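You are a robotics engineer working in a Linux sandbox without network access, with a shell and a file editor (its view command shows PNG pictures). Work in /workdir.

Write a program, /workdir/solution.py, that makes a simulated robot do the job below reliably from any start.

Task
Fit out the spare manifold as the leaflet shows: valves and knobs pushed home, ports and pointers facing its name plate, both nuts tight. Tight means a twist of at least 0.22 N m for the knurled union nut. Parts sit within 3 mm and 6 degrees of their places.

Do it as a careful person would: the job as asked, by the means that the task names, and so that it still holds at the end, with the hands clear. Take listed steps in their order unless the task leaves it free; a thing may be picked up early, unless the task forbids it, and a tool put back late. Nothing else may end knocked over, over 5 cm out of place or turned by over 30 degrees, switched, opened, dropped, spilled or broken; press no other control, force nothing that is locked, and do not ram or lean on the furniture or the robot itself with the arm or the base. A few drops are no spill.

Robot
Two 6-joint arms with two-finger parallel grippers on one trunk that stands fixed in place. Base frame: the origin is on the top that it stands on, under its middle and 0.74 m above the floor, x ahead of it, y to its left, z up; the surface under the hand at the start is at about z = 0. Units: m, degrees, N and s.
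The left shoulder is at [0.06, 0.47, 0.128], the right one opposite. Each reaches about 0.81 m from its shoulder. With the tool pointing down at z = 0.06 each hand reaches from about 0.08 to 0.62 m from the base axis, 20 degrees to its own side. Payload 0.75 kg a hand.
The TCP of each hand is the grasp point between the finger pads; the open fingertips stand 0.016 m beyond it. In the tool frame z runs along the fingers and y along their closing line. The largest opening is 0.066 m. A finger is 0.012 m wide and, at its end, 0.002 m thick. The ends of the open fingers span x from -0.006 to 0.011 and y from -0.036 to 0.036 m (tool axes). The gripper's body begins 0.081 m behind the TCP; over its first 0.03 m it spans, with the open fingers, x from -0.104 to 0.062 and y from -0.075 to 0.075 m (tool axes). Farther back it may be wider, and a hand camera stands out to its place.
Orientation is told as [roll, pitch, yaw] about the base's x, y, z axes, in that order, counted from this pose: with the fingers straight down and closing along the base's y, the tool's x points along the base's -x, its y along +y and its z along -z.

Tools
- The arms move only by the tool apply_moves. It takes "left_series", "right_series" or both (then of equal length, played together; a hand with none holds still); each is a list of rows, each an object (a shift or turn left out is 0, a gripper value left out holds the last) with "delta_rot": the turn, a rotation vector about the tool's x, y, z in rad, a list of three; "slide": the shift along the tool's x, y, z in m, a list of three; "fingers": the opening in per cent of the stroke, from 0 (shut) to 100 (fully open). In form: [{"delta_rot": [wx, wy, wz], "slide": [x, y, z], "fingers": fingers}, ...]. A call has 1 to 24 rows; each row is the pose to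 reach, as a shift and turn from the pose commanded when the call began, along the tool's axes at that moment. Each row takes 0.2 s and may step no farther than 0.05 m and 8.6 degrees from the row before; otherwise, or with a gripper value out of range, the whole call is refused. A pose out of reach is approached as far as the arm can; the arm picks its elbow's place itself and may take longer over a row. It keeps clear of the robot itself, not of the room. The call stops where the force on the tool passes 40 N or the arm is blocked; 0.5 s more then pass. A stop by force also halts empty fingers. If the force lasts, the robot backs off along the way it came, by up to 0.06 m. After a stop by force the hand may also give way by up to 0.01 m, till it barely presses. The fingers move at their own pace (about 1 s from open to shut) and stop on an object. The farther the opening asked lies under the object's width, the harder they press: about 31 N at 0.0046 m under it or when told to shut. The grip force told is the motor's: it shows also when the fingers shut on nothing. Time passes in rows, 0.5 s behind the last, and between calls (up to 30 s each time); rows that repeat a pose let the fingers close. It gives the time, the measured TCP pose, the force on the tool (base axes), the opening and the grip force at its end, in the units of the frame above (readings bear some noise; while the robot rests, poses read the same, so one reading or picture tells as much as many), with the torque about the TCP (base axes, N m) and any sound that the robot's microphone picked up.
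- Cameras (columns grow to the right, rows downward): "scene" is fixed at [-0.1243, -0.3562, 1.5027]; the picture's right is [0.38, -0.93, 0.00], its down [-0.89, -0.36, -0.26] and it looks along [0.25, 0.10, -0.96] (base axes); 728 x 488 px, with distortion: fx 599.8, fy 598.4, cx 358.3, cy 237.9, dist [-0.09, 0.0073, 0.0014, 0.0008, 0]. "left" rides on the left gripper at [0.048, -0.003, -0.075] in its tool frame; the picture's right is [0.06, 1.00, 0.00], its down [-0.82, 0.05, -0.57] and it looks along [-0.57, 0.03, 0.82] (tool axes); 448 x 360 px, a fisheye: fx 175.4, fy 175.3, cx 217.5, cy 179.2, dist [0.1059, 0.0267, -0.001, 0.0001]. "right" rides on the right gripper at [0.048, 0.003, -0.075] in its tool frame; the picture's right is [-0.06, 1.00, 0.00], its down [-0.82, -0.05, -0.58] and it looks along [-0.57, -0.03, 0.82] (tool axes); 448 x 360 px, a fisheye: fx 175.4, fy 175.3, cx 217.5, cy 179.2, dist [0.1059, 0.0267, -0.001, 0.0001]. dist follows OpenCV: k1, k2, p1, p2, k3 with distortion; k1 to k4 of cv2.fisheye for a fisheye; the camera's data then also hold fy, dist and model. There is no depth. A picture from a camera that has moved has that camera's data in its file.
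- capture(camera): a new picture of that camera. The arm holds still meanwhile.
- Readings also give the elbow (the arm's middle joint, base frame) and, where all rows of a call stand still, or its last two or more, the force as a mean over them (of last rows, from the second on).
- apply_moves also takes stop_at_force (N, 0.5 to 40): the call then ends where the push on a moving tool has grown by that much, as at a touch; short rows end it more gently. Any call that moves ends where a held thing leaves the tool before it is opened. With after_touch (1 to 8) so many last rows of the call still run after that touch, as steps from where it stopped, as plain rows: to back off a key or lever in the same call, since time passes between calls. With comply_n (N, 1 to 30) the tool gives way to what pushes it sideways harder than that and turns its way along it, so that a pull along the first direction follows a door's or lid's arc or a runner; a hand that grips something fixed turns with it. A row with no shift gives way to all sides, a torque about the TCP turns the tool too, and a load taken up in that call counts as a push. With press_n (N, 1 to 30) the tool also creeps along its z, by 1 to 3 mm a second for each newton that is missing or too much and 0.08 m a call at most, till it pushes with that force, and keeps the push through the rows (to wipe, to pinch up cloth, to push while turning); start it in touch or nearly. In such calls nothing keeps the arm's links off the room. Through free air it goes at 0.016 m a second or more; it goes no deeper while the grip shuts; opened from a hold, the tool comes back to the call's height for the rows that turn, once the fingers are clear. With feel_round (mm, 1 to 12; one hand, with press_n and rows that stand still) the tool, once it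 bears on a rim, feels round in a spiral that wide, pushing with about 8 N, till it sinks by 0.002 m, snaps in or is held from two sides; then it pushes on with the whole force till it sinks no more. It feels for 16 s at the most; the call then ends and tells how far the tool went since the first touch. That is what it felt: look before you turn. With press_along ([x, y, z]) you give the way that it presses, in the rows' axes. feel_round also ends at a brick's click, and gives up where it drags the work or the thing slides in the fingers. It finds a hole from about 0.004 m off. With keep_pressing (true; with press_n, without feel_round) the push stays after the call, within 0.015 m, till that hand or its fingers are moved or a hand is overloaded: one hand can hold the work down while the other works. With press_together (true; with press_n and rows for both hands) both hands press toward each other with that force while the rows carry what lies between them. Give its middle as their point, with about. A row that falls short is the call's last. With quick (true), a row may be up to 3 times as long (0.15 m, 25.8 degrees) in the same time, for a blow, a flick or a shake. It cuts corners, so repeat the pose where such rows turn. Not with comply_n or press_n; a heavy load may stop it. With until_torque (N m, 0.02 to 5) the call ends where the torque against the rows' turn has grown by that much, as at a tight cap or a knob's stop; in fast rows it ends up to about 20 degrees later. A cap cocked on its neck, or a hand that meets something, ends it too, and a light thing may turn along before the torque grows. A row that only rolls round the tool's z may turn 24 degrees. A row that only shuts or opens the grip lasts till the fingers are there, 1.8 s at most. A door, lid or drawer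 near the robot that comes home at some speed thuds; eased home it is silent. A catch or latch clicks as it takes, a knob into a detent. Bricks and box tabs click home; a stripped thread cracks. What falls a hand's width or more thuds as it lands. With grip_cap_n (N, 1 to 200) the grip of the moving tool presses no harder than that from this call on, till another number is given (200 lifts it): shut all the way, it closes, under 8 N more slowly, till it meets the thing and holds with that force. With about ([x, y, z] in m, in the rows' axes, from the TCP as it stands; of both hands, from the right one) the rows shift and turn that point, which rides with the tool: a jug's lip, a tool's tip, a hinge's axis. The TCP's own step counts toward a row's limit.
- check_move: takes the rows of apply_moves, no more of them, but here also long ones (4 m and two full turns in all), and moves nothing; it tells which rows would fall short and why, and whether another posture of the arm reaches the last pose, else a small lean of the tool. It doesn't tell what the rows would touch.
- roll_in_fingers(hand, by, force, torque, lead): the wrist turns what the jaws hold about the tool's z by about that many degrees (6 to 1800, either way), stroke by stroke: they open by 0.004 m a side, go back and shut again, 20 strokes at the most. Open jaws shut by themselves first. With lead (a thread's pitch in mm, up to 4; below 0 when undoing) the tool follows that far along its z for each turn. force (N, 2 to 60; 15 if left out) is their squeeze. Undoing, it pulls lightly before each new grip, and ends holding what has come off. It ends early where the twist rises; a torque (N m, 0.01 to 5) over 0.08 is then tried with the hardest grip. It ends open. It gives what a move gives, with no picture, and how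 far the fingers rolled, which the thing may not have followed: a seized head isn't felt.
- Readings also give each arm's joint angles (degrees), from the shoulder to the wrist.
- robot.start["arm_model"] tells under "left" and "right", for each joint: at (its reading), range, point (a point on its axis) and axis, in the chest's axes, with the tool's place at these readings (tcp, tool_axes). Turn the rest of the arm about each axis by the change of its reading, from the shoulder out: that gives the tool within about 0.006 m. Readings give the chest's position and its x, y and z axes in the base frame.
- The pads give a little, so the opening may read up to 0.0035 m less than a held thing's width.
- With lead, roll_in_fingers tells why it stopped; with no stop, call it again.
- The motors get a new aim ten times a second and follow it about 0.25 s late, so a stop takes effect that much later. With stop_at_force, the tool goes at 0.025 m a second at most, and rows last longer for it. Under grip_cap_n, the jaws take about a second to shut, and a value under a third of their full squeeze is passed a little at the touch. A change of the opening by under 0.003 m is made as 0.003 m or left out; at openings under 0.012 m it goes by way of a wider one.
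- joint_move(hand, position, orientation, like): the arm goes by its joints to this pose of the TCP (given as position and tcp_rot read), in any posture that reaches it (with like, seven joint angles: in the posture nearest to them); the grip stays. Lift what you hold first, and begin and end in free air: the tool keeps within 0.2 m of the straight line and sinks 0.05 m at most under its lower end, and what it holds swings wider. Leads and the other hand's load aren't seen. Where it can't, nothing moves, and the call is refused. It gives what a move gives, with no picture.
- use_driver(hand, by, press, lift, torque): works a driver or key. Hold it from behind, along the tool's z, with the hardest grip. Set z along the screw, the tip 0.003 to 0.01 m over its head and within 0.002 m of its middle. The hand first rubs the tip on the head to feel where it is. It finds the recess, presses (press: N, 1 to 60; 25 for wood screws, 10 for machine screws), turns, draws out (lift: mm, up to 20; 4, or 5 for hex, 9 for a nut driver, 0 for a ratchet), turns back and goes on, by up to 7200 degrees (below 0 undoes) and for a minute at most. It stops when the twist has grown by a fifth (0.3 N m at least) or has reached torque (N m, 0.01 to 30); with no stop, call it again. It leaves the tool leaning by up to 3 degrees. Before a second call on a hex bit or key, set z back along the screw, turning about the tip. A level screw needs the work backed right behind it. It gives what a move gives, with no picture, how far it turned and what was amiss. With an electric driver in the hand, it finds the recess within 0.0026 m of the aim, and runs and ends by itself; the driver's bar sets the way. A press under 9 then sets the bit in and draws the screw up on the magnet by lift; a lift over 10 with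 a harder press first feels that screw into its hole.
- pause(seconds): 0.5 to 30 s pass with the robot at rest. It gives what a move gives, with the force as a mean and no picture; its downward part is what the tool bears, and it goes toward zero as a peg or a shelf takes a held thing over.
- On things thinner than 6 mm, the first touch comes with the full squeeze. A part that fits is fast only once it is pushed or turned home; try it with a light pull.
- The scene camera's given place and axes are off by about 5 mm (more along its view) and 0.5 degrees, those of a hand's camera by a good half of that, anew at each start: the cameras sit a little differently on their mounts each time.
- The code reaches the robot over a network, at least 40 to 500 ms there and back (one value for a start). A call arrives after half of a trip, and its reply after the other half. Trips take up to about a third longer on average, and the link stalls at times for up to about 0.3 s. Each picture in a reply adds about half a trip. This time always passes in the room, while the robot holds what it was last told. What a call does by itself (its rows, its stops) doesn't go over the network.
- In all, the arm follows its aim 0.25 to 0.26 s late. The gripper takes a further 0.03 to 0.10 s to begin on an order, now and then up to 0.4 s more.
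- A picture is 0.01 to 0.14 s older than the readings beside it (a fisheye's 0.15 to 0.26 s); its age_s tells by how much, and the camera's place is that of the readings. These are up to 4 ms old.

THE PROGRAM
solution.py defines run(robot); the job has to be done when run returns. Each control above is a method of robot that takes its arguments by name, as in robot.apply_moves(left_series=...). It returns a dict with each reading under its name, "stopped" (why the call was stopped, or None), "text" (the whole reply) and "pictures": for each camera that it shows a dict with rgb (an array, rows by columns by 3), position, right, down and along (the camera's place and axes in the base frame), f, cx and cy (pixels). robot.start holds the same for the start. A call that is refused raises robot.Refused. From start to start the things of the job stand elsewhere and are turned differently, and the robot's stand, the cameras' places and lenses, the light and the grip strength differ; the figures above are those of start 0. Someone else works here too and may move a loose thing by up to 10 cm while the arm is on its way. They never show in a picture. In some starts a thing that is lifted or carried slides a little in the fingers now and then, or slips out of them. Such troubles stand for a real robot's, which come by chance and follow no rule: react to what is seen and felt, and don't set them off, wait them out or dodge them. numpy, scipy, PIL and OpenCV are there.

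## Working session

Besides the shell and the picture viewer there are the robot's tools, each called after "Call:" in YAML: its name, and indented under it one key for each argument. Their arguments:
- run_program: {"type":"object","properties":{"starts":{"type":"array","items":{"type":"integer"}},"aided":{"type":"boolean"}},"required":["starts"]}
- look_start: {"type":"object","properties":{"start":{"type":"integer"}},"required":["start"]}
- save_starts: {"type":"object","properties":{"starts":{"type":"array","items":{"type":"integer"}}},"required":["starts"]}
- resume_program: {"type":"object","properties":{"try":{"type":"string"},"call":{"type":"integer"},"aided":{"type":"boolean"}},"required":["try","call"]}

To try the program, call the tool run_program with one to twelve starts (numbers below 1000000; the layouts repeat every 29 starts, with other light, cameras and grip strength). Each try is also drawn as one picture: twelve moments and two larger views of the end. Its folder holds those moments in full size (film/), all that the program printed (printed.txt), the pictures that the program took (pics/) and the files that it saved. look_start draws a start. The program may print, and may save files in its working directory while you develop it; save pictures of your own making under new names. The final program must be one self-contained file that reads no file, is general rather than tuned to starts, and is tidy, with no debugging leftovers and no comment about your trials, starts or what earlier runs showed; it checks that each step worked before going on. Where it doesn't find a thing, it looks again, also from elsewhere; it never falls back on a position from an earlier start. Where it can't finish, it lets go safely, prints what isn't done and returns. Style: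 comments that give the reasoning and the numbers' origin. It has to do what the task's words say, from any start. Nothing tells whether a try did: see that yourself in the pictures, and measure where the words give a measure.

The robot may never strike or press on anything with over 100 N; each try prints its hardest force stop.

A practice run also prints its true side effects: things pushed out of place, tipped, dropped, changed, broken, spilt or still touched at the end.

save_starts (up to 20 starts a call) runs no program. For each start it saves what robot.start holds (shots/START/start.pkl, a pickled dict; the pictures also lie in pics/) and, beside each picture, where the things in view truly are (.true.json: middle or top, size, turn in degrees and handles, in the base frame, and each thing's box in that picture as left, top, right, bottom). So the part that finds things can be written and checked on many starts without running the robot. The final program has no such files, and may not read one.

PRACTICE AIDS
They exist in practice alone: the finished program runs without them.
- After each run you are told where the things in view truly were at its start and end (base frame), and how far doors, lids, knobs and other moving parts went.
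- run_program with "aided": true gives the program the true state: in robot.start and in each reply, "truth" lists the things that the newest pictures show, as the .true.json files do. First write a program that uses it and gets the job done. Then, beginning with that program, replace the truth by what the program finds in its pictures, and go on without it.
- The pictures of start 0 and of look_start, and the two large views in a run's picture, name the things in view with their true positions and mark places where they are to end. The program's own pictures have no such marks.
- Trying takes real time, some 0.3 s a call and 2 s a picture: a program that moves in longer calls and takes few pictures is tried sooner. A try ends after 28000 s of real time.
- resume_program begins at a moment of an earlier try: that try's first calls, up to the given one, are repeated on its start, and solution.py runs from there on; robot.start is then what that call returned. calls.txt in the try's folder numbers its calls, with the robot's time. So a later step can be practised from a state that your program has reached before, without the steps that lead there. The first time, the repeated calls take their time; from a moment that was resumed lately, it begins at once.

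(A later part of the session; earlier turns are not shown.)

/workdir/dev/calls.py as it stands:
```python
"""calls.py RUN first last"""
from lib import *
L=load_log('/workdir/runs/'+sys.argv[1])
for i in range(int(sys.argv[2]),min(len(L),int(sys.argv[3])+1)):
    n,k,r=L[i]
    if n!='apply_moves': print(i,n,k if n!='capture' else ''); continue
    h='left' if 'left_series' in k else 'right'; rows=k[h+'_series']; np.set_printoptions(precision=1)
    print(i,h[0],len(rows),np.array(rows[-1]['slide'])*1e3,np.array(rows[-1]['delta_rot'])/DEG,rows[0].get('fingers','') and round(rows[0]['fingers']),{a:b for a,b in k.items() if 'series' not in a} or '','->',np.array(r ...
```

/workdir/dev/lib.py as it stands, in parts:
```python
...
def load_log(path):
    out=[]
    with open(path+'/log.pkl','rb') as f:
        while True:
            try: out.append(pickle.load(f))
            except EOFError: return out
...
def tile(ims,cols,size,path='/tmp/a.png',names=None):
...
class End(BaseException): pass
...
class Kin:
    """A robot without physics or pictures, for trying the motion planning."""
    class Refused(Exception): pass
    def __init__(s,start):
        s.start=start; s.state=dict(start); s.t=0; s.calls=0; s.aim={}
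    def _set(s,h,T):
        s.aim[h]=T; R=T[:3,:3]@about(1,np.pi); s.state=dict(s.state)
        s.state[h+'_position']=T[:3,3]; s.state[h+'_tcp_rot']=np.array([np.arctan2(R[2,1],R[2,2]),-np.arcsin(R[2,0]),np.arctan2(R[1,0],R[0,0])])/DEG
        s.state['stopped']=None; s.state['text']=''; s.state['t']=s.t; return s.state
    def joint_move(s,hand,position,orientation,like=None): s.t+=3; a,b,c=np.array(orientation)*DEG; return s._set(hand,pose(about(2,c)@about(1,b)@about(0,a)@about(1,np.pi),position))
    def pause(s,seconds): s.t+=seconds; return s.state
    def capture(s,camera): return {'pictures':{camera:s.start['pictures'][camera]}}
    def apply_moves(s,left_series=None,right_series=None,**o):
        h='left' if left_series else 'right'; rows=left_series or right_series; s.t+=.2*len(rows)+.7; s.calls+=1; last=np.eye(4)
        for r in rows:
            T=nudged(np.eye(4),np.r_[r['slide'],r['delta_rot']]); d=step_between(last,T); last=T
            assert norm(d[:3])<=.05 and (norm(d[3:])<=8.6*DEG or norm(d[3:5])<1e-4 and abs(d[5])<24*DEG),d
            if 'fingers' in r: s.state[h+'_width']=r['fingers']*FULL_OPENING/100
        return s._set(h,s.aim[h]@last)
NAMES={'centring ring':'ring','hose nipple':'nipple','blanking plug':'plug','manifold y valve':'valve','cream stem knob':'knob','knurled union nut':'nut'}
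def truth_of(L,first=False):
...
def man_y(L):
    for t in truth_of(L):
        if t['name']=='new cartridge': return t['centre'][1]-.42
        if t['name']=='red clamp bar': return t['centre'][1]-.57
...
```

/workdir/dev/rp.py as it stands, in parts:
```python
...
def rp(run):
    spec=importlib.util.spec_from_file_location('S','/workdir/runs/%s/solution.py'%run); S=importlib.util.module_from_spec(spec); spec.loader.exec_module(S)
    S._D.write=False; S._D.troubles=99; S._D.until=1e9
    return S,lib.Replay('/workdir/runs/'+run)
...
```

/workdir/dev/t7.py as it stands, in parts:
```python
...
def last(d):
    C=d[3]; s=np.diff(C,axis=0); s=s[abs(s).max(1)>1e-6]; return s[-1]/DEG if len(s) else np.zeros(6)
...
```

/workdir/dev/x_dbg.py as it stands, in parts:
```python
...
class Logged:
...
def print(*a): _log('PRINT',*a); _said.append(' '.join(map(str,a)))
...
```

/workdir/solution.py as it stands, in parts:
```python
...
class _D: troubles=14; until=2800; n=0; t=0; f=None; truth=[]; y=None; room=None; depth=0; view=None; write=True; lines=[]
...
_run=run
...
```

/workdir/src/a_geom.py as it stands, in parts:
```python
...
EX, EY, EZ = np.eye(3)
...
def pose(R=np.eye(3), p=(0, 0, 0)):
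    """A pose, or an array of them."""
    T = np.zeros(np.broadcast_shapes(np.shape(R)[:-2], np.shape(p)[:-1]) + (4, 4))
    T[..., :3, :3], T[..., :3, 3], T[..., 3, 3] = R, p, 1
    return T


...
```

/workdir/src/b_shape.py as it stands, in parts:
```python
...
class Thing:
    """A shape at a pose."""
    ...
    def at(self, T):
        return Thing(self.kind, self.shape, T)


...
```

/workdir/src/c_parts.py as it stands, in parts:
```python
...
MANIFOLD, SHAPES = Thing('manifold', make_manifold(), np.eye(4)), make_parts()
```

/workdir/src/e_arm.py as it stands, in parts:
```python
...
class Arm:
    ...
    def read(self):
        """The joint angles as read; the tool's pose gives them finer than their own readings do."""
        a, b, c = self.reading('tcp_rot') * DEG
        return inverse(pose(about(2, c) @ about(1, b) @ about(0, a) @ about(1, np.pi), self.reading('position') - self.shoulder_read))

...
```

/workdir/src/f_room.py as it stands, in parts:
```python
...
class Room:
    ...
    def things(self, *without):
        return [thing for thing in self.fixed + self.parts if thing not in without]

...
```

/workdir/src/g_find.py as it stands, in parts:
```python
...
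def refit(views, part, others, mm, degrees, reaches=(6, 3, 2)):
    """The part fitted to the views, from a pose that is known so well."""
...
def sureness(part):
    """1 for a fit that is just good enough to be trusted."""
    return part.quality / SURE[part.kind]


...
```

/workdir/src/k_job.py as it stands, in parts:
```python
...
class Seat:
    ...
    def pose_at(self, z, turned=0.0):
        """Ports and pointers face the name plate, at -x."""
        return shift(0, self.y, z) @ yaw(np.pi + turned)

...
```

```bash
cd /workdir && export OMP_NUM_THREADS=1 && python dev/calls.py 027_start112 121 136 | cut -c1-260; cat dev/t36.py; python dev/t36.py 027_start112 | head -30; ls runs/027_start112/pics | sed -n 30,60p | tr '\n' ' '
```

```text
121 r 6 [-42.7 129.8  35.4] [ 0.3  2.1 30.1]   -> [ 283.2 -163.9  143.9] F [ 0.8 -0.7  3.6] Tz 0.0 w 0.0124   
122 capture 
123 r 2 [-0.1 -0.7  9.5] [-0.1 -0.  -0.3]   -> [ 283.7 -163.3  135.5] F [1.4 1.2 4.7] Tz -0.03 w 0.0124   
124 capture 
125 r 1 [-2.2  1.  -6.4] [-0.5 -1.1  0.5]   -> [ 283.5 -163.6  134.5] F [-3.6 -3.6 -2.8] Tz 0.07 w 0.0124   
126 r 2 [ 2.7 -1.3 15.8] [ 0.6  1.1 -0. ]   -> [ 284.  -163.3  126.6] F [1.8 1.4 7.2] Tz 0.02 w 0.0124   
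127 r 1 [0. 0. 0.] [0. 0. 0.] 45  -> [ 284.4 -163.6  126.5] F [1.7 0.  0.4] Tz 0.02 w 0.0294   
128 r 6 [  1.4   0.9 -72.1] [-0.8 -2.2 -0.3]   -> [ 282.2 -164.3  183. ] F [ 1.1 -0.1 -6.3] Tz -0.02 w 0.0294   
129 capture 
130 r 3 [-35.3 -71.6 -18.7] [ 0.2  1.4 -0.1] 100  -> [ 344.8 -209.5  213.1] F [-7.8 -6.6 -6.3] Tz -0.04 w 0.0659   
131 r 9 [-10.8  17.8  64.4] [-43.   34.9  13.4] 100  -> [ 347.2 -187.8  148.7] F [-13.3  -5.5  -2.3] Tz -0.23 w 0.0659   
132 capture 
133 r 9 [ 54.9 -21.9  17.9] [-18.6 -45.   -7.8] 100  -> [ 297.6 -219.9  155.7] F [ 9.6  3.1 -1.4] Tz 0.25 w 0.0659   
134 capture 
135 r 12 [  64.7 -121.6 -192.5] [48.5  1.5 36.4] 100  -> [ 232.4 -447.4  167.7] F [ 1.1  0.4 -6. ] Tz -0.06 w 0.0659   
136 capture 
"""when did things move (truth) : t36.py RUN first last"""
from lib import *
L=load_log('/workdir/runs/'+sys.argv[1]); last={}
for i,(n,k,r) in enumerate(L[:int(sys.argv[3])+1]):
    T=r.get('truth'); T=(T if isinstance(T,list) else T.get('things',[])) if T else []
    for t in T:
        c=np.array(t['centre']); seen=last.setdefault(t['name'],[])
        if not any(norm(c-s)<.003 for s in seen):
            seen.append(c)
            if i>=int(sys.argv[2]): print(i,n,t['name'],c*1e3,t.get('yaw'),t.get('tilt'))
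039_right.png 042_right.json 042_right.png 046_right.json 046_right.png 050_right.json 050_right.png 052_right.json 052_right.png 055_right.json 055_right.png 058_right.json 058_right.png 061_right.json 061_right.png 063_right.json 063_right.png 066_right.json 066_right.png 068_right.json 068_right.png 072_right.json 072_right.png 075_right.json 075_right.png 077_right.json 077_right.png 079_right.json 079_right.png 082_right.json 082_right.png Traceback (most recent call last):
  File "/workdir/dev/t36.py", line 4, in <module>
    for i,(n,k,r) in enumerate(L[:int(sys.argv[3])+1]):
                                      ~~~~~~~~^^^
IndexError: list index out of range
```

```bash
cd /workdir && export OMP_NUM_THREADS=1 && python dev/t36.py 027_start112 105 260; cat > /tmp/t.py <<'EOF'
import sys; sys.path.insert(0,'/workdir/dev')
from lib import *
L=load_log('/workdir/runs/027_start112')
ims=[];names=[]
for i in (122,124,129,132,134):
    r=L[i][2]; p=r['pictures']['right']; ims.append((255*(p['rgb'][...,::-1]/255.)**.7).astype(np.uint8)); names.append(i)
    T=r['truth']; T=T if isinstance(T,list) else T['things']
    print(i,[(t['name'],t['centre'],t.get('tilt')) for t in T if t['name'] in('hose nipple','centring ring')])
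for i in (126,127,128,130,131): print(i,L[i][2]['text'][:400].replace('\n',' | '),L[i][2].get('heard'))
tile(ims,3,(600,480),names=names)
EOF
python /tmp/t.py
```

```text
105 apply_moves centring ring [ 280. -482.   93.] 17.0 1
118 apply_moves hose nipple [ 378. -260.   71.] -35.0 0
120 apply_moves hose nipple [ 370. -266.  152.] -35.0 0
121 apply_moves hose nipple [ 278. -160.  132.] -65.0 0
123 apply_moves hose nipple [ 279. -159.  123.] -65.0 1
126 apply_moves hose nipple [ 279. -159.  115.] -66.0 3
127 apply_moves centring ring [ 224. -145.   34.] -130.0 95
127 apply_moves hose nipple [ 340. -177.   38.] -76.0 69
128 apply_moves centring ring [ 118. -169.    6.] 57.0 0
128 apply_moves hose nipple [ 345. -199.   11.] -79.0 101
146 capture clear trap hood [285. 250.  68.] -90.0 0
174 apply_moves leaflet [619. 250. 133.] -90.0 0
186 apply_moves hose nipple [ 346. -201.   61.] -72.0 102
188 apply_moves hose nipple [ 380. -565.   57.] 138.0 103
189 apply_moves hose nipple [ 286. -688.   54.] 50.0 98
190 apply_moves hose nipple [ 218. -731.   23.] 50.0 98
192 apply_moves hose nipple [ 219. -731.   15.] 58.0 101
193 apply_moves hose nipple [ 219. -731.   10.] 59.0 101
205 apply_moves hose nipple [ 218. -731.   61.] 59.0 102
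207 apply_moves hose nipple [ 379. -431.  133.] -48.0 45
208 apply_moves hose nipple [ 280. -170.  210.] 15.0 1
209 apply_moves hose nipple [ 280. -159.  129.] 16.0 0
215 apply_moves hose nipple [ 279. -158.  112.] 15.0 0
231 apply_moves hose nipple [ 279. -157.  161.] 15.0 0
255 apply_moves hose nipple [ 279. -160.  161.] -59.0 1
257 apply_moves hose nipple [ 279. -157.  132.] -14.0 2
122 [('centring ring', [0.28, -0.158, 0.092], 0), ('hose nipple', [0.278, -0.16, 0.132], 0), ('centring ring', [0.28, -0.482, 0.092], 0)]
124 [('centring ring', [0.28, -0.158, 0.092], 0), ('hose nipple', [0.279, -0.159, 0.123], 1), ('centring ring', [0.28, -0.482, 0.092], 0)]
129 [('centring ring', [0.118, -0.169, 0.006], 0), ('hose nipple', [0.345, -0.199, 0.011], 101), ('centring ring', [0.28, -0.482, 0.092], 0)]
132 [('centring ring', [0.118, -0.169, 0.006], 0), ('hose nipple', [0.345, -0.199, 0.011], 101), ('centring ring', [0.28, -0.482, 0.092], 0)]
134 [('centring ring', [0.118, -0.169, 0.006], 0), ('hose nipple', [0.345, -0.199, 0.011], 101), ('centring ring', [0.28, -0.482, 0.092], 0)]
126 t: 232.6 | left_position: [0.2988, 0.4719, 0.2994] | left_tcp_rot: [-0.7, -0.4, -0.6] | left_contact_force: [0.5, 0.0, -0.5] | left_ft_torque: [0.04, 0.0, -0.04] | left_width: 0.0659 | left_finger_force: 0.0 | left_joint angles: [-1.1, -21.4, 0.0, 97.9, 0.8, 103.2, -1.5] | left_elbow: [0.006, 0.4691, 0.4291] | right_position: [0.284, -0.1633, 0.1266] | right_tcp_rot: [0.0, 0.1, 29.4] | right_contact_force: [1.8, 1.4, 7 None
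127 t: 234.5 | left_position: [0.2988, 0.4719, 0.2994] | left_tcp_rot: [-0.7, -0.4, -0.6] | left_contact_force: [0.5, 0.6, 0.3] | left_mean force: [-0.22, 0.2, -0.01] | left_ft_torque: [0.0, 0.02, 0.03] | left_width: 0.0659 | left_finger_force: 0.0 | left_joint angles: [-1.1, -21.4, 0.0, 97.9, 0.8, 103.2, -1.5] | left_elbow: [0.006, 0.4691, 0.4291] | right_position: [0.2844, -0.1636, 0.1265] | right_tcp_rot: [-0.3, 0.0, 29 None
128 t: 236.4 | left_position: [0.2988, 0.4719, 0.2994] | left_tcp_rot: [-0.7, -0.4, -0.6] | left_contact_force: [-0.3, 0.3, -0.1] | left_ft_torque: [0.03, 0.03, 0.0] | left_width: 0.0659 | left_finger_force: 0.1 | left_joint angles: [-1.1, -21.4, 0.0, 97.9, 0.8, 103.2, -1.5] | left_elbow: [0.006, 0.4691, 0.4291] | right_position: [0.2822, -0.1643, 0.183] | right_tcp_rot: [-0.1, -0.3, 29.6] | right_contact_force: [1.1, -0.1 None
130 t: 238.0 | left_position: [0.2988, 0.4719, 0.2994] | left_tcp_rot: [-0.7, -0.4, -0.6] | left_contact_force: [0.1, -0.5, 0.4] | left_ft_torque: [0.0, 0.02, -0.01] | left_width: 0.0659 | left_finger_force: 0.1 | left_joint angles: [-1.1, -21.4, 0.0, 97.9, 0.8, 103.2, -1.5] | left_elbow: [0.006, 0.4691, 0.4291] | right_position: [0.3448, -0.2095, 0.2131] | right_tcp_rot: [0.4, -0.4, 29.6] | right_contact_force: [-7.8, -6. None
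131 t: 240.4 | left_position: [0.2988, 0.4719, 0.2994] | left_tcp_rot: [-0.7, -0.4, -0.6] | left_contact_force: [-0.9, -1.2, -0.1] | left_ft_torque: [0.02, 0.01, -0.04] | left_width: 0.0659 | left_finger_force: 0.1 | left_joint angles: [-1.1, -21.4, 0.0, 97.9, 0.8, 103.2, -1.5] | left_elbow: [0.006, 0.4691, 0.4291] | right_position: [0.3472, -0.1878, 0.1487] | right_tcp_rot: [45.0, 36.4, 31.0] | right_contact_force: [-13.3 None
```

View /tmp/a.png

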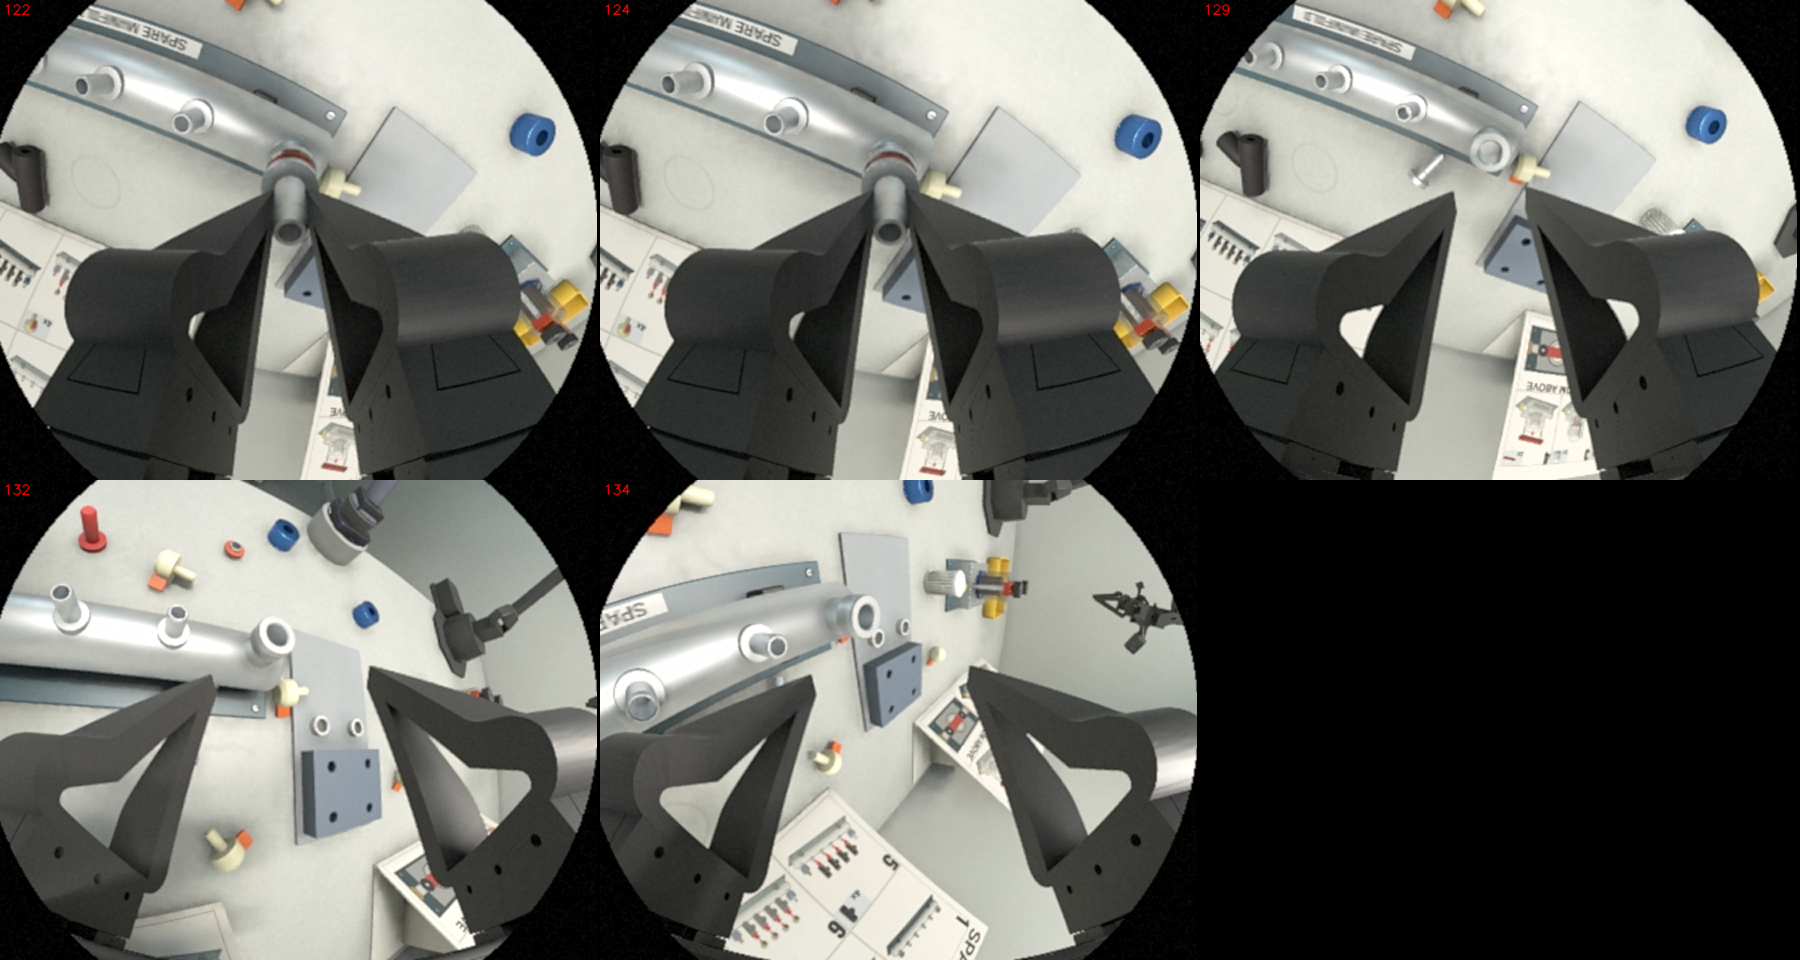

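```bash
cd /workdir && sed -n 1,140p src/g_find.py; for k in "hose nipple" "blanking plug" "centring ring" "union nut"; do echo $k; cat runs/02[2-7]_*/dbg.txt | grep "examine.*$k" | sed -e 's/.* z\([0-9.]*\) xy.* s\([0-9.]*\)(e.*/\1 \2/' | python -c "
import sys,numpy as np
a=np.array([l.split() for l in sys.stdin if len(l.split())==2],float); print(len(a),np.sort(a[:,0])[:18],np.sort(a[:,0])[-5:],'s',np.sort(a[:,1])[:8],np.median(a[:,1]))"; done
```

```text
# ---------------------------------------------------------------------------------------------
# Finding loose parts: guesses from a map of the bench, then a fit of each guess to the pictures.
# ---------------------------------------------------------------------------------------------

COUNTS = {'valve': 4, 'nut': 2, 'knob': 4, 'plug': 1, 'ring': 2, 'nipple': 1}
SURE = {'valve': 0.5, 'nut': 0.42, 'knob': 0.33, 'plug': 0.48, 'ring': 0.42, 'nipple': 0.46}
CELL = 2 * MM                                  # of the map
LEVELS = (12 * MM, 40 * MM)                    # the middles of lying parts, and of standing or raised ones


def grounded(part):
    """The part's pose with its middle over the origin and its lowest point on the bench."""
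    return shift(*-part.middle[:2], -apply(part.pose, part.shape.marks[:, :3])[:, 2].min()) @ part.pose


def resting(kind, tilt, roll):
    """An upright knob rests on its head, with its stem in a hole."""
    T = grounded(Thing(kind, SHAPES[kind], pitch(tilt * DEG) @ yaw(roll * DEG)))
    return shift(z=-STEM_LENGTH * MM * (kind == 'knob' and not tilt)) @ T


# The ways in which each part can rest: its axis' tilt and its roll about that axis, in degrees,
# and what it costs to put it down so, since it might roll or topple.
RESTS = {kind: [(resting(kind, tilt, roll), cost) for tilt, roll, cost in ways] for kind, ways in {
    'ring': [(0, 0, 0)], 'plug': [(0, 0, 0), (101, 0, 1.5)], 'nipple': [(0, 0, 0), (101, 0, 1.5)],
    'nut': [(0, 0, 0), (90, 0, 3), (180, 0, np.inf)],
    'valve': [(90, 90, 0), (90, -90, 0), (0, 0, np.inf), (180, 0, np.inf)],
    'knob': [(90, 62, 0), (90, -62, 0), (90, 180, np.inf), (180, 0, np.inf), (0, 0, np.inf)]}.items()}


def is_round(kind):
    return kind not in ('valve', 'knob')


@functools.cache
def templates(kind):
    """For each rest and every 15 degrees: the pose, and for each paint a kernel that matches it on the map."""
    shape = SHAPES[kind]
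    half = int(norm(shape.bounds[1]) / CELL) + 4
    cells = np.dstack([*np.mgrid[-half:half + 1, -half:half + 1] * CELL, np.zeros((2 * half + 1,) * 2)])
    made = []
    for rest, _ in RESTS[kind]:
        eye = apply(inv(rest), EZ)
        seen = shape.paints_seen(eye, unit(apply(inv(rest), cells.reshape(-1, 3)) - eye)).reshape(cells.shape[:2])
        kernels = {}
        for paint in set(seen[seen > STEEL]) or {STEEL}:
            inside = (seen == paint).astype(np.float32)
            around = cv2.dilate(inside, cv2.getStructuringElement(cv2.MORPH_ELLIPSE, (9, 9)))
            around -= cv2.dilate(inside, np.ones((3, 3)))
            # The knob's small pointer shows less surely than its body.
            weight = 1 if kind != 'knob' else 0.35 if paint == RED else 0.65
            kernels[paint] = weight * (inside / inside.sum() - around / around.sum())
        for degrees in range(0, 1 if is_round(kind) and abs(rest[2, 2]) > 0.99 else 360, 15):
            M = cv2.getRotationMatrix2D((half, half), degrees, 1)
            made.append((yaw(degrees * DEG) @ rest, {paint: cv2.warpAffine(k, M, k.shape) for paint, k in kernels.items()}))
    return made


def open_to_level(view, level, things):
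    """1 for the pixels whose rays come down to that level unhindered."""
    rows, columns = view.clear.shape
    uv = np.dstack(np.meshgrid(np.arange(1.5, columns, 4), np.arange(1.5, rows, 4)))
    rays = view.rays(uv.reshape(-1, 2))
    depths = first_hits([*things, *view.arms], view.eye, rays, 2 * MM)
    free = view.eye[2] + np.minimum(depths, 9) * rays[:, 2] < level
    return view.clear * cv2.resize(free.reshape(uv.shape[:2]).astype(np.uint8), (columns, rows), interpolation=cv2.INTER_NEAREST)


def widened(mask, cells):
    return cv2.dilate(mask.astype(np.uint8), cv2.getStructuringElement(cv2.MORPH_ELLIPSE, (2 * cells + 1,) * 2)) > 0


class BenchMap:
    """The paints of several views, laid onto one level; the layer for steel holds fine contrast."""

    def __init__(self, views, low, high, level, things):
        x, y = np.meshgrid(*(np.arange(a, b, CELL) for a, b in zip(low, high)), indexing='ij')
        self.points = np.dstack([x, y, np.full(x.shape, level)]).astype(np.float32)
        self.paints, self.seen = np.zeros((5, *x.shape), np.float32), np.zeros(x.shape, np.float32)
        for view in views:
            sight = self.points - view.eye.astype(np.float32)
            squares = np.einsum('ijk,ijk->ij', sight, sight)
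            steep = np.nonzero((sight[..., 2] ** 2 > 0.3 * squares) & (sight @ view.pose[:3, 2] > 0))
            uv = view.project(self.points[steep])
            # Near and steep views count most; the latter show a tall thing where it stands.
            weight = sample(open_to_level(view, level, things), uv, cv2.INTER_NEAREST) * (sight[steep][:, 2] ** 2 / squares[steep]) ** 3
            weight *= (view.focal[0] / 500) ** 2 / squares[steep]
            gx, gy, gain = view.slopes()
            contrast = np.sqrt((gx * gx + gy * gy) @ np.full(3, 1 / 3, np.float32)) * gain
            steel = ramp(contrast, 3, 10) * cv2.erode(view.paints[STEEL], np.ones((5, 5)))
            for layer, image in zip(self.paints, (steel, *view.paints[1:])):
                layer[steep] += weight * sample(image, uv) / 255
            self.seen[steep] += weight
        self.paints /= self.seen + 0.01
        # The outlines of the known things have contrast too; the manifold's plate has lettering, and is dark itself.
        outlines = self.cells(np.vstack([apply(thing.pose, thing.shape.marks[:, :3]) for thing in things if thing.kind == 'board']
                                        + [np.zeros((0, 3))]))
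        plate = (abs(x) < 0.047) & (abs(y) < 0.198)
        self.paints[STEEL, widened(outlines, 3) | widened(self.seen < 0.01, 5) | widened(plate, 2)] = 0
        self.paints[DARK, plate] *= level > LEVELS[0]
        self.taken = np.zeros(x.shape, bool)
        for thing in things:
            if thing.kind in SHAPES:
                self.erase(thing)

    def cells(self, points):
        """A mask of the cells under these points."""
        edges = (np.arange(n + 1) * CELL + low - CELL / 2 for n, low in zip(self.seen.shape, self.points[0, 0]))
        return np.histogram2d(points[:, 0], points[:, 1], list(edges))[0] > 0

    def erase(self, part):
        covered = widened(self.cells(part.skin), 3)
        self.taken |= covered
        self.paints[STEEL, widened(covered, 3)] = 0
        for paint in set(part.shape.skin[:, 3].astype(int)):
            self.paints[paint, covered] = 0

    def guesses(self, kinds):
        """The places that look most like one of those parts, one by one; for each, a few unlike poses."""
        made = [(kind, *template) for kind in kinds for template in templates(kind)]
        scores = [sum(cv2.filter2D(self.paints[paint], -1, kernel) for paint, kernel in kernels.items()).astype(np.float16)
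                  for _, _, kernels in made]
        best = np.zeros(self.seen.shape, np.float32)
        for score in scores:
            np.maximum(best, score, out=best)
        while (best := best * ~self.taken).max() > 0.1:          # parts score from 0.15 on
            i, j = np.unravel_index(best.argmax(), best.shape)
            near = np.s_[max(i - 4, 0):i + 5, max(j - 4, 0):j + 5]
            found = []
            for k in np.argsort([-score[near].max() for score in scores]):
                kind, T = made[k][0], shift(*self.points[near].reshape(-1, 3)[scores[k][near].argmax(), :2]) @ made[k][1]
                axes, like = [2] if is_round(kind) else [0, 2], [guess.pose for guess in found if guess.kind == kind]
                # A standing part is always worth a try: seen from the side, it is smeared on the map.
                if (len(like) < 4 or abs(T[2, 2]) > 0.99 and is_round(kind)) and all(
                        angle_between(T[:3, axes].T, other[:3, axes].T).max() > 35 * DEG for other in like):
                    found.append(Thing(kind, SHAPES[kind], T))
            yield found
            cv2.circle(best, (int(j), int(i)), 14 if 'valve' in kinds else 10, 0, -1)


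hose nipple
47 [89.3 89.5 89.8 89.9 90.  90.1 90.1 90.1 90.1 90.2 90.3 90.4 90.5 93.5
 93.8 93.9 93.9 93.9] [94.4 94.4 94.9 94.9 96.4] s [0.59 0.97 1.03 1.06 1.08 1.08 1.08 1.09] 1.21
blanking plug
33 [93.3 93.3 93.4 93.5 93.6 93.6 93.6 93.7 93.7 93.7 93.7 93.7 93.7 93.8
 93.8 93.8 93.8 93.8] [94.  94.1 94.2 94.3 94.3] s [1.27 1.27 1.27 1.31 1.31 1.31 1.31 1.33] 1.37
centring ring
70 [91.5 91.5 91.6 91.6 91.6 91.6 91.6 91.6 91.6 91.6 91.7 91.7 91.7 91.8
 91.8 91.8 91.8 91.8] [92.4 92.4 92.4 92.5 92.6] s [0.97 1.03 1.11 1.14 1.18 1.19 1.28 1.29] 1.46
union nut
130 [79.2 79.6 79.6 79.7 79.9 79.9 79.9 79.9 79.9 80.  80.  80.  80.1 80.1
 80.2 80.3 80.3 80.3] [87.3 87.3 87.4 87.4 87.9] s [0.8  0.87 0.99 1.02 1.1  1.11 1.11 1.15] 1.41
```

```bash
cd /workdir && sed -n 140,260p src/g_find.py; cat dev/rp.py; sed -n 80,140p dev/x_dbg.py
```

```text
def visible(view, part, others):
    """The share of the part that nothing hides from the view."""
    points = part.skin[::5]
    shown = view.shows(view.project(points)) & ((points - view.eye) @ view.pose[:3, 2] > 0)
    return np.mean(shown & ~hidden([*others, *view.arms], view.eye, points)) if shown.any() else 0.0


def sharpest(views, part, others, count=3):
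    """The views that show the part largest and most of it."""
    sizes = [view.focal[0] / norm(part.middle - view.eye) for view in views]
    rated = [(size * visible(view, part, others) ** 2, view) for size, view in zip(sizes, views) if size > 350]
    rated.sort(key=lambda pair: -pair[0])
    return [view for rating, view in rated[:count] if rating > max(150, 0.4 * rated[0][0])]


def colour_match(view, part, others):
    """How well the paints in and round the part's outline agree with the picture (0 to 1)."""
    corners = view.project(part.skin)
    low, high = corners.min(0) - 5, corners.max(0) + 5
    step = max(1.0, (high - low).max() / 40)
    uv = np.dstack(np.meshgrid(*(np.arange(a, b, step) for a, b in zip(low, high))))
    rays = view.rays(uv.reshape(-1, 2))
    seen = part.shape.paints_seen(apply(inv(part.pose), view.eye), rays @ part.pose[:3, :3]).reshape(uv.shape[:2])
    depths = first_hits([*others, *view.arms], view.eye, rays, MM).reshape(seen.shape)
    usable = view.shows(uv) & (depths > norm(part.middle - view.eye))
    # Beside the part, a paint may as well belong to a neighbour.
    beside = cv2.dilate((seen >= 0).astype(np.uint8), np.ones((7, 7))) > 0
    beside &= (seen >= 0) | (view.eye[2] + np.minimum(depths, 9) * rays[:, 2].reshape(seen.shape) < 0)
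    agree, total = 0.0, 1e-6
    for paint in set(seen[seen > STEEL]) or {STEEL}:
        shown, meant = view.paint_at(paint, uv), seen == paint
        area = usable & (meant if paint == STEEL else beside)
        # A ring's steel middle is all that tells it from a plug's flange.
        bare = 1 - ramp(shown[area & (seen == STEEL) & ~meant].sum() / ((area & (seen == STEEL)).sum() + 1), 0.4, 0.9)
        agree, total = agree + bare * shown[area & meant].sum(), total + np.maximum(shown, meant)[area].sum()
    return agree / total


def rated(views, part, others):
    """The fitted part with its quality: how well both its edges and its paints match the views."""
    part.quality = part.share * np.mean([colour_match(view, part, others) for view in views] or [0])
    return part


def refit(views, part, others, mm, degrees, reaches=(6, 3, 2)):
    """The part fitted to the views, from a pose that is known so well."""
    rolled = np.diag(spread_of(0, (0, 0, 15 * (part.kind == 'knob'))) ** 2)
    stiffness = np.linalg.inv(np.linalg.inv(loosely(part, mm, degrees)) + rolled)
    part = rated(views, fit(views, part, stiffness, reaches, others), others)
    if part.kind == 'ring' and part.pose[2, 2] < 0:            # both its sides are alike
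        part.pose = part.pose @ pitch(np.pi)
    return part


def at_rest(part, things):
    """The part in the nearest of its rests, on the bench or on the board or block that lies under most of it."""
    up = part.pose[2, :3]
    rests = np.array([rest for rest, _ in RESTS[part.kind]])
    # A knob lies at any roll at which its pointer keeps off the bench.
    if is_round(part.kind) or part.kind == 'knob' and up[0] > -0.45:
        rests = rests @ yaw(heading(rests[:, 2]) - heading(up))
    rest = rests[np.argmax(rests[:, 2, :3] @ up)]
    rested = part.at(pose(part.pose[:3, :3] @ swing(rest[2, :3], up), rest[2, 3] * EZ))
    rested.pose[:2, 3] = (part.middle - rested.middle)[:2]
    heights = np.arange(0, 0.032, 0.5 * MM)
    solid = gaps(rested.skin[::4, None] * (1, 1, 0) + heights[:, None] * EZ, [t for t in things if t.kind not in SHAPES]) < 0
    rested.pose[2, 3] += np.median(np.where(solid[:, -1], 0, (solid * heights).max(1)))
    return rested


def sureness(part):
    """1 for a fit that is just good enough to be trusted."""
    return part.quality / SURE[part.kind]


def shaken(views, guess, others):
    """Fits that begin well away from the guess."""
    tries = sweep(views, guess, shift(*guess.middle), spread_of((7, 7, 3), 16), others, 2000) if views else []
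    return [refit(views, part, others, 4, 10, (4, 3, 2)) for part in tries[:3]]


def recognise(views, guesses, others, earlier=None):
    """The best fit of the guesses, which all lie at one place, and of an earlier fit."""
    guesses = [at_rest(guess, others) for guess in guesses + [earlier] * bool(earlier)]
    views = sharpest(views, earlier or guesses[0], others)
    fitted = []

    def add_resting(part):
        fitted.append(refit(views, at_rest(part, others), others, (5, 5, 1), (2, 2, 12)))

    def add_leaning(part):
        """Only a part that touches something, or was put so, can be out of its rests; such a fit has to be clearly the better one."""
        if part is earlier or gaps(part.skin, others, bench=False).min() < 4 * MM:
            fitted.append(refit(views, part, others, 4, 10))
            fitted[-1].quality *= 0.95

    def best():
        return max(fitted, key=lambda part: sureness(part) * possible(part, others))

    for guess in guesses:
        add_resting(guess)
    for part in [best()] + [earlier] * bool(earlier):
        add_leaning(part)
    for guess in [None, *guesses, None]:
        if 0.3 < sureness(best()) < 1.05:
            for part in shaken(views, guess or best(), others):
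                add_resting(part)
                add_leaning(part)
    return best()


def possible(part, others):
    """Whether the part, as fitted, keeps out of the bench and the others; a knob's stem may stand in a hole."""
    if gaps(part.middle, [other for other in others if other.kind in SHAPES], bench=False) < 0:
        return False
    solid = part.shape.skin[:, 2] >= 0 if part.kind == 'knob' else slice(None)
    depths = np.minimum(gaps(part.skin, others, bench=False), part.skin[:, 2] + 2 * MM)[solid]
    return np.mean(depths < -2 * MM) < 0.12
"""rp(run): the run's own solution as a module, with a Replay robot"""
import sys,importlib.util; sys.path.insert(0,'/workdir/dev')
import lib
def rp(run):
    spec=importlib.util.spec_from_file_location('S','/workdir/runs/%s/solution.py'%run); S=importlib.util.module_from_spec(spec); spec.loader.exec_module(S)
    S._D.write=False; S._D.troubles=99; S._D.until=1e9
    return S,lib.Replay('/workdir/runs/'+run)
def go(S,r):
    try: S._run(S.Logged(r))
    except lib.End as e: print('end',e)
    finally: del room.look
    p=arm.load.at(arm.tool@arm.load.pose); p.shape=_D.last[1].shape; p=rated(got,fit(got,p,known_to(.01,.01),(2,),room.things()),room.things()); b=inv(arm.grasp['pose']); _shot('held',got[0],p)
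    d=lambda A:np.r_[(arm.load.pose@arm.grasp['band']-A@arm.grasp['band'])[:3,3]*1e3,rotvec(arm.load.pose[:3,:3]@A[:3,:3].T)/DEG]
    _log('held w%.1f'%(arm.width*1e3),'vs plan',d(b),'vs last',d(before),_p(p))
_wrap('put',lambda room,arm,goals:_log('put',len(goals.poses)) if goals.entry else _log('STAGE'),indent=1)
_wrap('sink',lambda arm,tool,e:_log('sink from',(arm.tool-tool)[:3,3]*1e3,'q',arm.q/DEG),lambda r,arm,tool,e:_log('sunk',(arm.tool-tool)[:3,3]*1e3,'F',arm.reading('contact_force'),'w%.1f'%(arm.width*1e3)))
_EX=examine
def examine(room,seat,height):
    try: z=_EX(room,seat,height)
    finally:
        V,p=_D.last
        _log('examine',seat.name,'z%.1f'%(p.pose[2,3]*1e3),'xy',(p.pose[:2,3]-(0,seat.y))*1e3,_p(p),len(V))
        for i,v in enumerate(V[:2]): _shot('exam%d'%i,v,p)
    return z
_wrap('from_above',after=lambda r,room,seat,*a,**k:_log('above',r[0].name,'q',r[0].q/DEG))
_wrap('run_down',after=lambda r,arm,tool,turn:_log('stroke',r,'Tz %.2f'%arm.reading('ft_torque')[2],step_between(tool,arm.tool)/spread_of(1,1),'w%.1f'%(arm.width*1e3)))
_wrap('tighten',after=lambda r,arm,tool:_log('tighten %.2f'%r,step_between(tool,arm.tool)/spread_of(1,1)))
_SEND=Arm.send
def _send(s,aims,width=None,**o):
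    r=_SEND(s,aims,width,**o)
    if 'press_n' in o: _log('press',o['press_n'],s.tool[:3,3]*1e3,'F',s.reading('contact_force'),'w%.1f'%(s.width*1e3))
    return r
Arm.send=_send
_JT=Arm.jump_to
def _jt(s,T,**o):
    a=s.tool; t=_D.t; _JT(s,T,**o)
    if o: _log('anchor moved',(s.tool-a)[:3,3]*1e3,'in %.1f s'%(_D.t-t))
Arm.jump_to=_jt
_said=[]
def print(*a): _log('PRINT',*a); _said.append(' '.join(map(str,a)))
_run=run
def run(robot):
    if _D.write: _D.f=open('dbg.txt','w')
    try: _run(Logged(robot))
    except Exception: _log(traceback.format_exc()); builtins.print(traceback.format_exc()[-300:])
    builtins.print('%d troubles; %s; t %.0f cpu %.0f s, %d MB' % (len(_said)-1,''.join(_said[-1:])[:150],_D.t,time.process_time(), resource.getrusage(resource.RUSAGE_SELF).ru_maxrss // 1024))
```

```bash
cd /workdir && grep -l "examine hose nipple z96.4" runs/*/dbg.txt; grep -h -B8 -A6 "examine hose nipple z96.4" runs/*/dbg.txt | cut -c1-200; cat > dev/t43.py <<'EOF'
from rp import *
import numpy as np
for run in sys.argv[1:]:
    S,r=rp(run); EX=S.examine; out=[]
    def examine(room,seat,height):
        z=EX(room,seat,height); V=S._D.last[0]; keep=S._D.last
        if seat.kind=='nut':
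            u=seat.under; p=S.refit(V,u.part.at(u.pose_at(u.home)),room.things(u.part),(1,1,1),(2,2,10),(4,3,2))
            out.append('%s %.2f/%.0f'%(u.kind,S.sureness(p),p.pose[2,3]*1e3))
            if seat.y<0 and height==seat.home: raise lib.End('')
        if seat.kind=='ring':
            nut=S.Thing('nut',S.SHAPES['nut'],seat.pose_at(.087)); k='nipple' if seat.y>0 else 'plug'
            p=S.refit(V,S.Thing(k,S.SHAPES[k],seat.pose_at(.094)),room.things()+[nut],(1,1,1),(2,2,10),(4,3,2)); out.append('NEG %.2f'%S.sureness(p))
        S._D.last=keep
        return z
    S.examine=examine
    try: S._run(S.Logged(r))
    except lib.End: pass
    print(run,*out,flush=True)
EOF
cd dev; export OMP_NUM_THREADS=1; (python t43.py 027_start105 027_start109 027_start110 026_start49 026_start50 & python t43.py 027_start111 027_start113 027_start114 026_start55 026_start57; wait) 2>&1 | tail -12
```

```text
runs/024_start65/dbg.txt
197 382s   held w12.2 vs plan [ 10.2  -0.1   2.7  -1.1 -30.4  -0.4] vs last [0. 0. 0. 0. 0. 0.] nipple[ -0.9 162.2 131.5] tilt0 hd-120 s0.27(e0.13) err[ 2.1 -6.8  4.5] tt19 ty-179
200 384s   held w12.2 vs plan [ 10.2  -0.1   2.7  -1.1 -30.4  -0.4] vs last [0. 0. 0. 0. 0. 0.] nipple[  0.  163.  122.4] tilt0 hd-120 s0.33(e0.16) err[ 2.  -7.   3.4] tt19 ty-179
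201 386s   sink from [-0.4 -0.8  8.2] q [ -48.9   -9.1  125.3  -20.4   37.3 -140. ]
202 387s   sunk [-0.1 -2.4  5.9] F [ 0.1 -0.9 12.9] w12.4
205 389s   held w12.2 vs plan [ -0.    0.1   2.6  -0.3 -16.   -0.1] vs last [-10.2   0.2  -0.1   0.8  14.3   0.3] nipple[ -2.5 169.5 128.1] tilt14 hd-121 s1.09(e0.54) err[ 0.5 -0.5 -0.9] tt13 ty-179
207 391s   held w12.2 vs plan [  0.4   0.1   2.8  -0.4 -14.2  -0.2] vs last [ 0.5  0.   0.2 -0.1  1.9 -0. ] nipple[  0.4 161.7 123.4] tilt2 hd-120 s1.14(e0.61) err[-0.6 -0.3 -0.6] tt1 ty-180
208 392s   sink from [0.6 0.2 9.3] q [ -53.1   -0.9  110.    -5.7   57.7 -155.9]
209 394s   sunk [0.3 0.3 3.2] F [0.5 2.1 9.1] w12.2
216 404s  examine hose nipple z96.4 xy [0.2 2.1] nipple[  0.1 167.8 116.1] tilt10 hd175 s1.23(e0.59) err[ 0.1 -0.2  0.1] tt11 ty-179 3
216 404s PRINT hose nipple: the hose nipple does not sit right
216 404s == bring hose nipple
218 407s  recognise nipple[ -0.3 167.6 116.4] tilt10 hd-178 s0.93(e0.49) err[-0.3 -0.4  0.4] tt11 ty-179
220 410s  recognise nipple[ -0.2 167.8 115.8] tilt11 hd-178 s1.12(e0.58) err[-0.2 -0.2 -0.2] tt11 ty-179
220 410s  take left nipple[ -0.2 167.8 115.8] tilt11 hd-178 s1.36(e0.64) err[-0.2 -0.2 -0.2] tt11 ty-179 band [ 0.  0. 25.] lean 0 cost 0.0 toolz [-0.  -0.2 -1. ]
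223 420s   last look nipple[ -0.  166.9 115.9] tilt12 hd-178 s1.33(e0.65) err[-0.  -1.1 -0.1] tt11 ty-179
027_start105 NEG 0.22 NEG 0.00 nipple 1.09/94 nipple 0.91/94 plug 1.51/94 plug 1.07/94
027_start111 NEG 0.26 NEG 0.07 nipple 1.13/94 nipple 0.81/94 plug 1.58/94 plug 1.13/94
027_start113 NEG 0.19 NEG 0.03 nipple 1.12/94 nipple 0.77/94 plug 1.47/94 plug 1.11/94
027_start109 NEG 0.22 NEG 0.01 nipple 1.06/94 nipple 0.87/94 plug 1.69/94 plug 1.15/94
027_start114 NEG 0.31 NEG 0.00 nipple 1.01/94 nipple 0.71/94 plug 1.45/94 plug 1.06/94
027_start110 NEG 0.11 NEG 0.02 nipple 1.08/94 nipple 0.72/94 plug 1.50/94 plug 1.02/94
026_start49 NEG 0.35 NEG 0.01 nipple 1.01/94 nipple 0.85/94 plug 1.06/94 plug 1.11/93
026_start55 NEG 0.26 NEG 0.01 nipple 1.06/94 nipple 1.00/94 plug 1.58/94 plug 1.08/94
026_start50 NEG 0.21 NEG 0.00 nipple 1.10/94 nipple 0.84/94 plug 1.36/93 plug 1.06/94
026_start57 NEG 0.27 NEG 0.01 nipple 1.07/94 nipple 0.90/94 plug 1.62/94 plug 1.02/93
```

```bash
cd /workdir && cat > dev/t44.py <<'EOF'
from lib import *
import re
for run in sorted(glob.glob('/workdir/runs/02[4-7]_*')):
    D=open(run+'/dbg.txt').read().splitlines(); seat=None; L=None; out=[]
    for l in D:
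        if '== bring' in l: seat=l.split('bring ')[1]
        if ' put 24' in l: st=False
        if 'STAGE' in l: st=True
        if ' sunk ' in l and seat in('hose nipple','blanking plug') and not st:
            L=L or load_log(run); i=int(l.split()[0]); y=man_y(L)+(.1621 if seat[0]=='h' else -.1621)
            def f(i):
                T=L[i][2].get('truth') or []; T=T if isinstance(T,list) else T['things']; s=''
                for n in (seat,'centring ring'):
                    c=[t for t in T if t['name']==n and abs(t['centre'][1]-y)<.02 and t['centre'][2]>.08]
                    s+=' %s t%d'%(((np.array(c[0]['centre'])-(.28,y,0))*1e3).round().astype(int).tolist(),c[0]['tilt']) if c else ' -'
                return s.replace(', ',',')
            out.append(seat[0]+f(i)+' >'+f(i+1))
            if len(out)>2: break
    print(run[14:],' | '.join(out))
EOF
cd dev; python t44.py
```

```text
024_start59 h [-1,0,115] t0 [0,0,92] t0 > [-1,0,114] t0 [0,0,92] t0 | b [-1,-1,114] t1 [0,0,92] t0 > [0,0,114] t0 [0,0,92] t0
024_start60 h [0,1,114] t0 [0,0,92] t0 > [0,1,114] t0 [0,0,92] t0 | b [0,1,114] t1 [0,0,92] t1 > [0,1,114] t0 [0,0,92] t0
024_start61 h [0,1,114] t0 [0,0,92] t0 > [0,1,114] t0 [0,0,92] t0 | b [0,0,115] t2 [0,0,92] t0 > [0,0,114] t0 [0,0,92] t0
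024_start62 h [-1,1,115] t1 [0,0,92] t1 > [0,0,114] t0 [0,0,92] t0 | b [0,0,114] t0 [0,0,92] t0 > [0,-1,114] t0 [0,0,92] t0
024_start63 h [1,0,114] t2 [0,0,92] t1 > [0,-1,114] t0 [0,0,92] t0 | b [0,0,114] t2 [0,0,92] t1 > [0,0,114] t0 [0,0,92] t0
024_start65 h [-4,3,120] t23 [0,0,92] t0 > [-5,5,130] t22 [0,0,92] t0 | h [-2,5,116] t15 [0,0,92] t1 > [-3,9,128] t13 [0,0,92] t0 | h [0,2,118] t3 [0,0,92] t0 > [0,6,116] t11 [0,0,92] t0
024_start96 h [-1,0,115] t1 [0,0,92] t0 > [-1,0,114] t0 [0,0,92] t0 | b [0,-1,117] t6 [1,0,92] t0 > [1,0,114] t0 [0,0,92] t0
025_start39 h [0,1,115] t1 [0,1,92] t0 > [0,1,114] t0 [0,1,92] t0 | b [0,-1,114] t1 [0,0,92] t0 > [0,-1,114] t0 [0,0,92] t0
025_start40 h [1,-1,114] t2 [0,0,92] t2 > [1,0,114] t0 [0,0,92] t0 | b [0,1,115] t1 [0,0,92] t0 > [1,1,114] t0 [0,0,92] t0
025_start41 h [0,0,114] t1 [0,0,92] t1 > [1,0,114] t0 [0,0,92] t0 | b [3,2,118] t1 [1,0,92] t0 > [0,0,114] t0 [1,0,92] t0
025_start42 h [0,1,116] t2 [0,0,92] t0 > [0,-1,114] t0 [0,0,92] t0 | b [0,0,114] t1 [0,0,92] t0 > [0,0,114] t0 [0,0,92] t0
025_start43 h [-1,1,115] t4 [0,0,92] t2 > [0,1,114] t0 [0,1,92] t0 | b [1,0,114] t1 [1,0,92] t1 > [1,0,114] t0 [0,0,92] t0
025_start45 h [-1,1,116] t2 [0,0,92] t0 > [-1,0,114] t0 [0,0,92] t0 | b [0,0,114] t1 [0,0,92] t0 > [0,-1,114] t0 [0,0,92] t0
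025_start46 h [0,0,114] t2 [0,0,92] t1 > [0,1,114] t0 [0,0,92] t0 | b [-1,0,114] t0 [0,0,92] t0 > [0,0,114] t0 [0,0,92] t0
026_start47 h [0,0,114] t0 [0,0,92] t0 > [0,0,114] t0 [0,0,92] t0 | b [0,0,114] t1 [0,0,92] t0 > [1,0,114] t0 [1,0,92] t0
026_start49 h [0,0,114] t0 [0,0,92] t0 > [0,0,114] t0 [0,0,92] t0 | b [0,0,114] t2 [0,0,92] t0 > [0,-1,114] t0 [0,0,92] t0
026_start50 h [-1,1,115] t0 [-1,0,92] t0 > [-1,0,114] t0 [0,0,92] t0 | b [1,0,114] t1 [0,0,92] t0 > [0,0,114] t0 [0,0,92] t0
026_start55 h [-1,1,114] t2 [0,0,92] t1 > [0,0,114] t0 [0,0,92] t0 | b [0,-1,114] t2 [0,0,92] t1 > [0,-1,114] t0 [0,0,92] t0
026_start57 h [0,0,114] t1 [0,0,92] t1 > [0,0,114] t0 [0,0,92] t0 | b [0,1,115] t1 [0,0,92] t0 > [0,1,114] t0 [0,1,92] t0
026_start81 h [0,1,115] t4 [0,0,92] t0 > [0,-1,114] t0 [0,0,92] t0 | b [-1,0,114] t1 [0,0,92] t0 > [-1,0,114] t0 [0,0,92] t0
026_start91 h [0,1,115] t4 [0,0,92] t0 > [1,0,114] t0 [0,0,92] t0 | b [0,0,114] t1 [0,0,92] t0 > [0,-1,114] t0 [0,0,92] t0
027_start105 h [0,0,114] t0 [0,0,92] t0 > [0,0,114] t0 [0,0,92] t0 | b [-1,-1,115] t4 [0,0,92] t1 > [0,0,114] t0 [0,0,92] t0
027_start109 h [-2,0,115] t2 [0,0,92] t0 > [-1,0,114] t0 [0,0,92] t0 | b [0,0,114] t1 [0,0,92] t0 > [0,0,114] t0 [0,0,92] t0
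027_start110 h [0,1,116] t0 [0,0,92] t0 > [0,1,114] t0 [0,0,92] t0 | b [0,0,114] t1 [0,0,92] t0 > [0,0,114] t0 [0,0,92] t0
027_start111 h [0,1,114] t1 [0,1,92] t0 > [0,1,114] t0 [0,1,92] t0 | b [0,0,114] t2 [0,0,92] t0 > [0,-1,114] t0 [0,0,92] t0
027_start112 h [-1,-1,115] t3 [0,0,92] t0 > - - | h [-1,0,112] t0 - > [-1,1,110] t0 - | h [0,-1,112] t0 - > [-1,-2,110] t0 -
027_start113 h [-1,1,114] t0 [0,0,92] t0 > [-1,1,114] t0 [0,0,92] t0 | b [0,-1,114] t1 [0,0,92] t1 > [1,-1,114] t0 [0,0,92] t0
027_start114 h [0,-1,114] t1 [0,0,92] t0 > [1,0,114] t0 [0,0,92] t0 | b [-1,0,114] t0 [-1,0,92] t0 > [-1,0,114] t0 [0,0,92] t0
```

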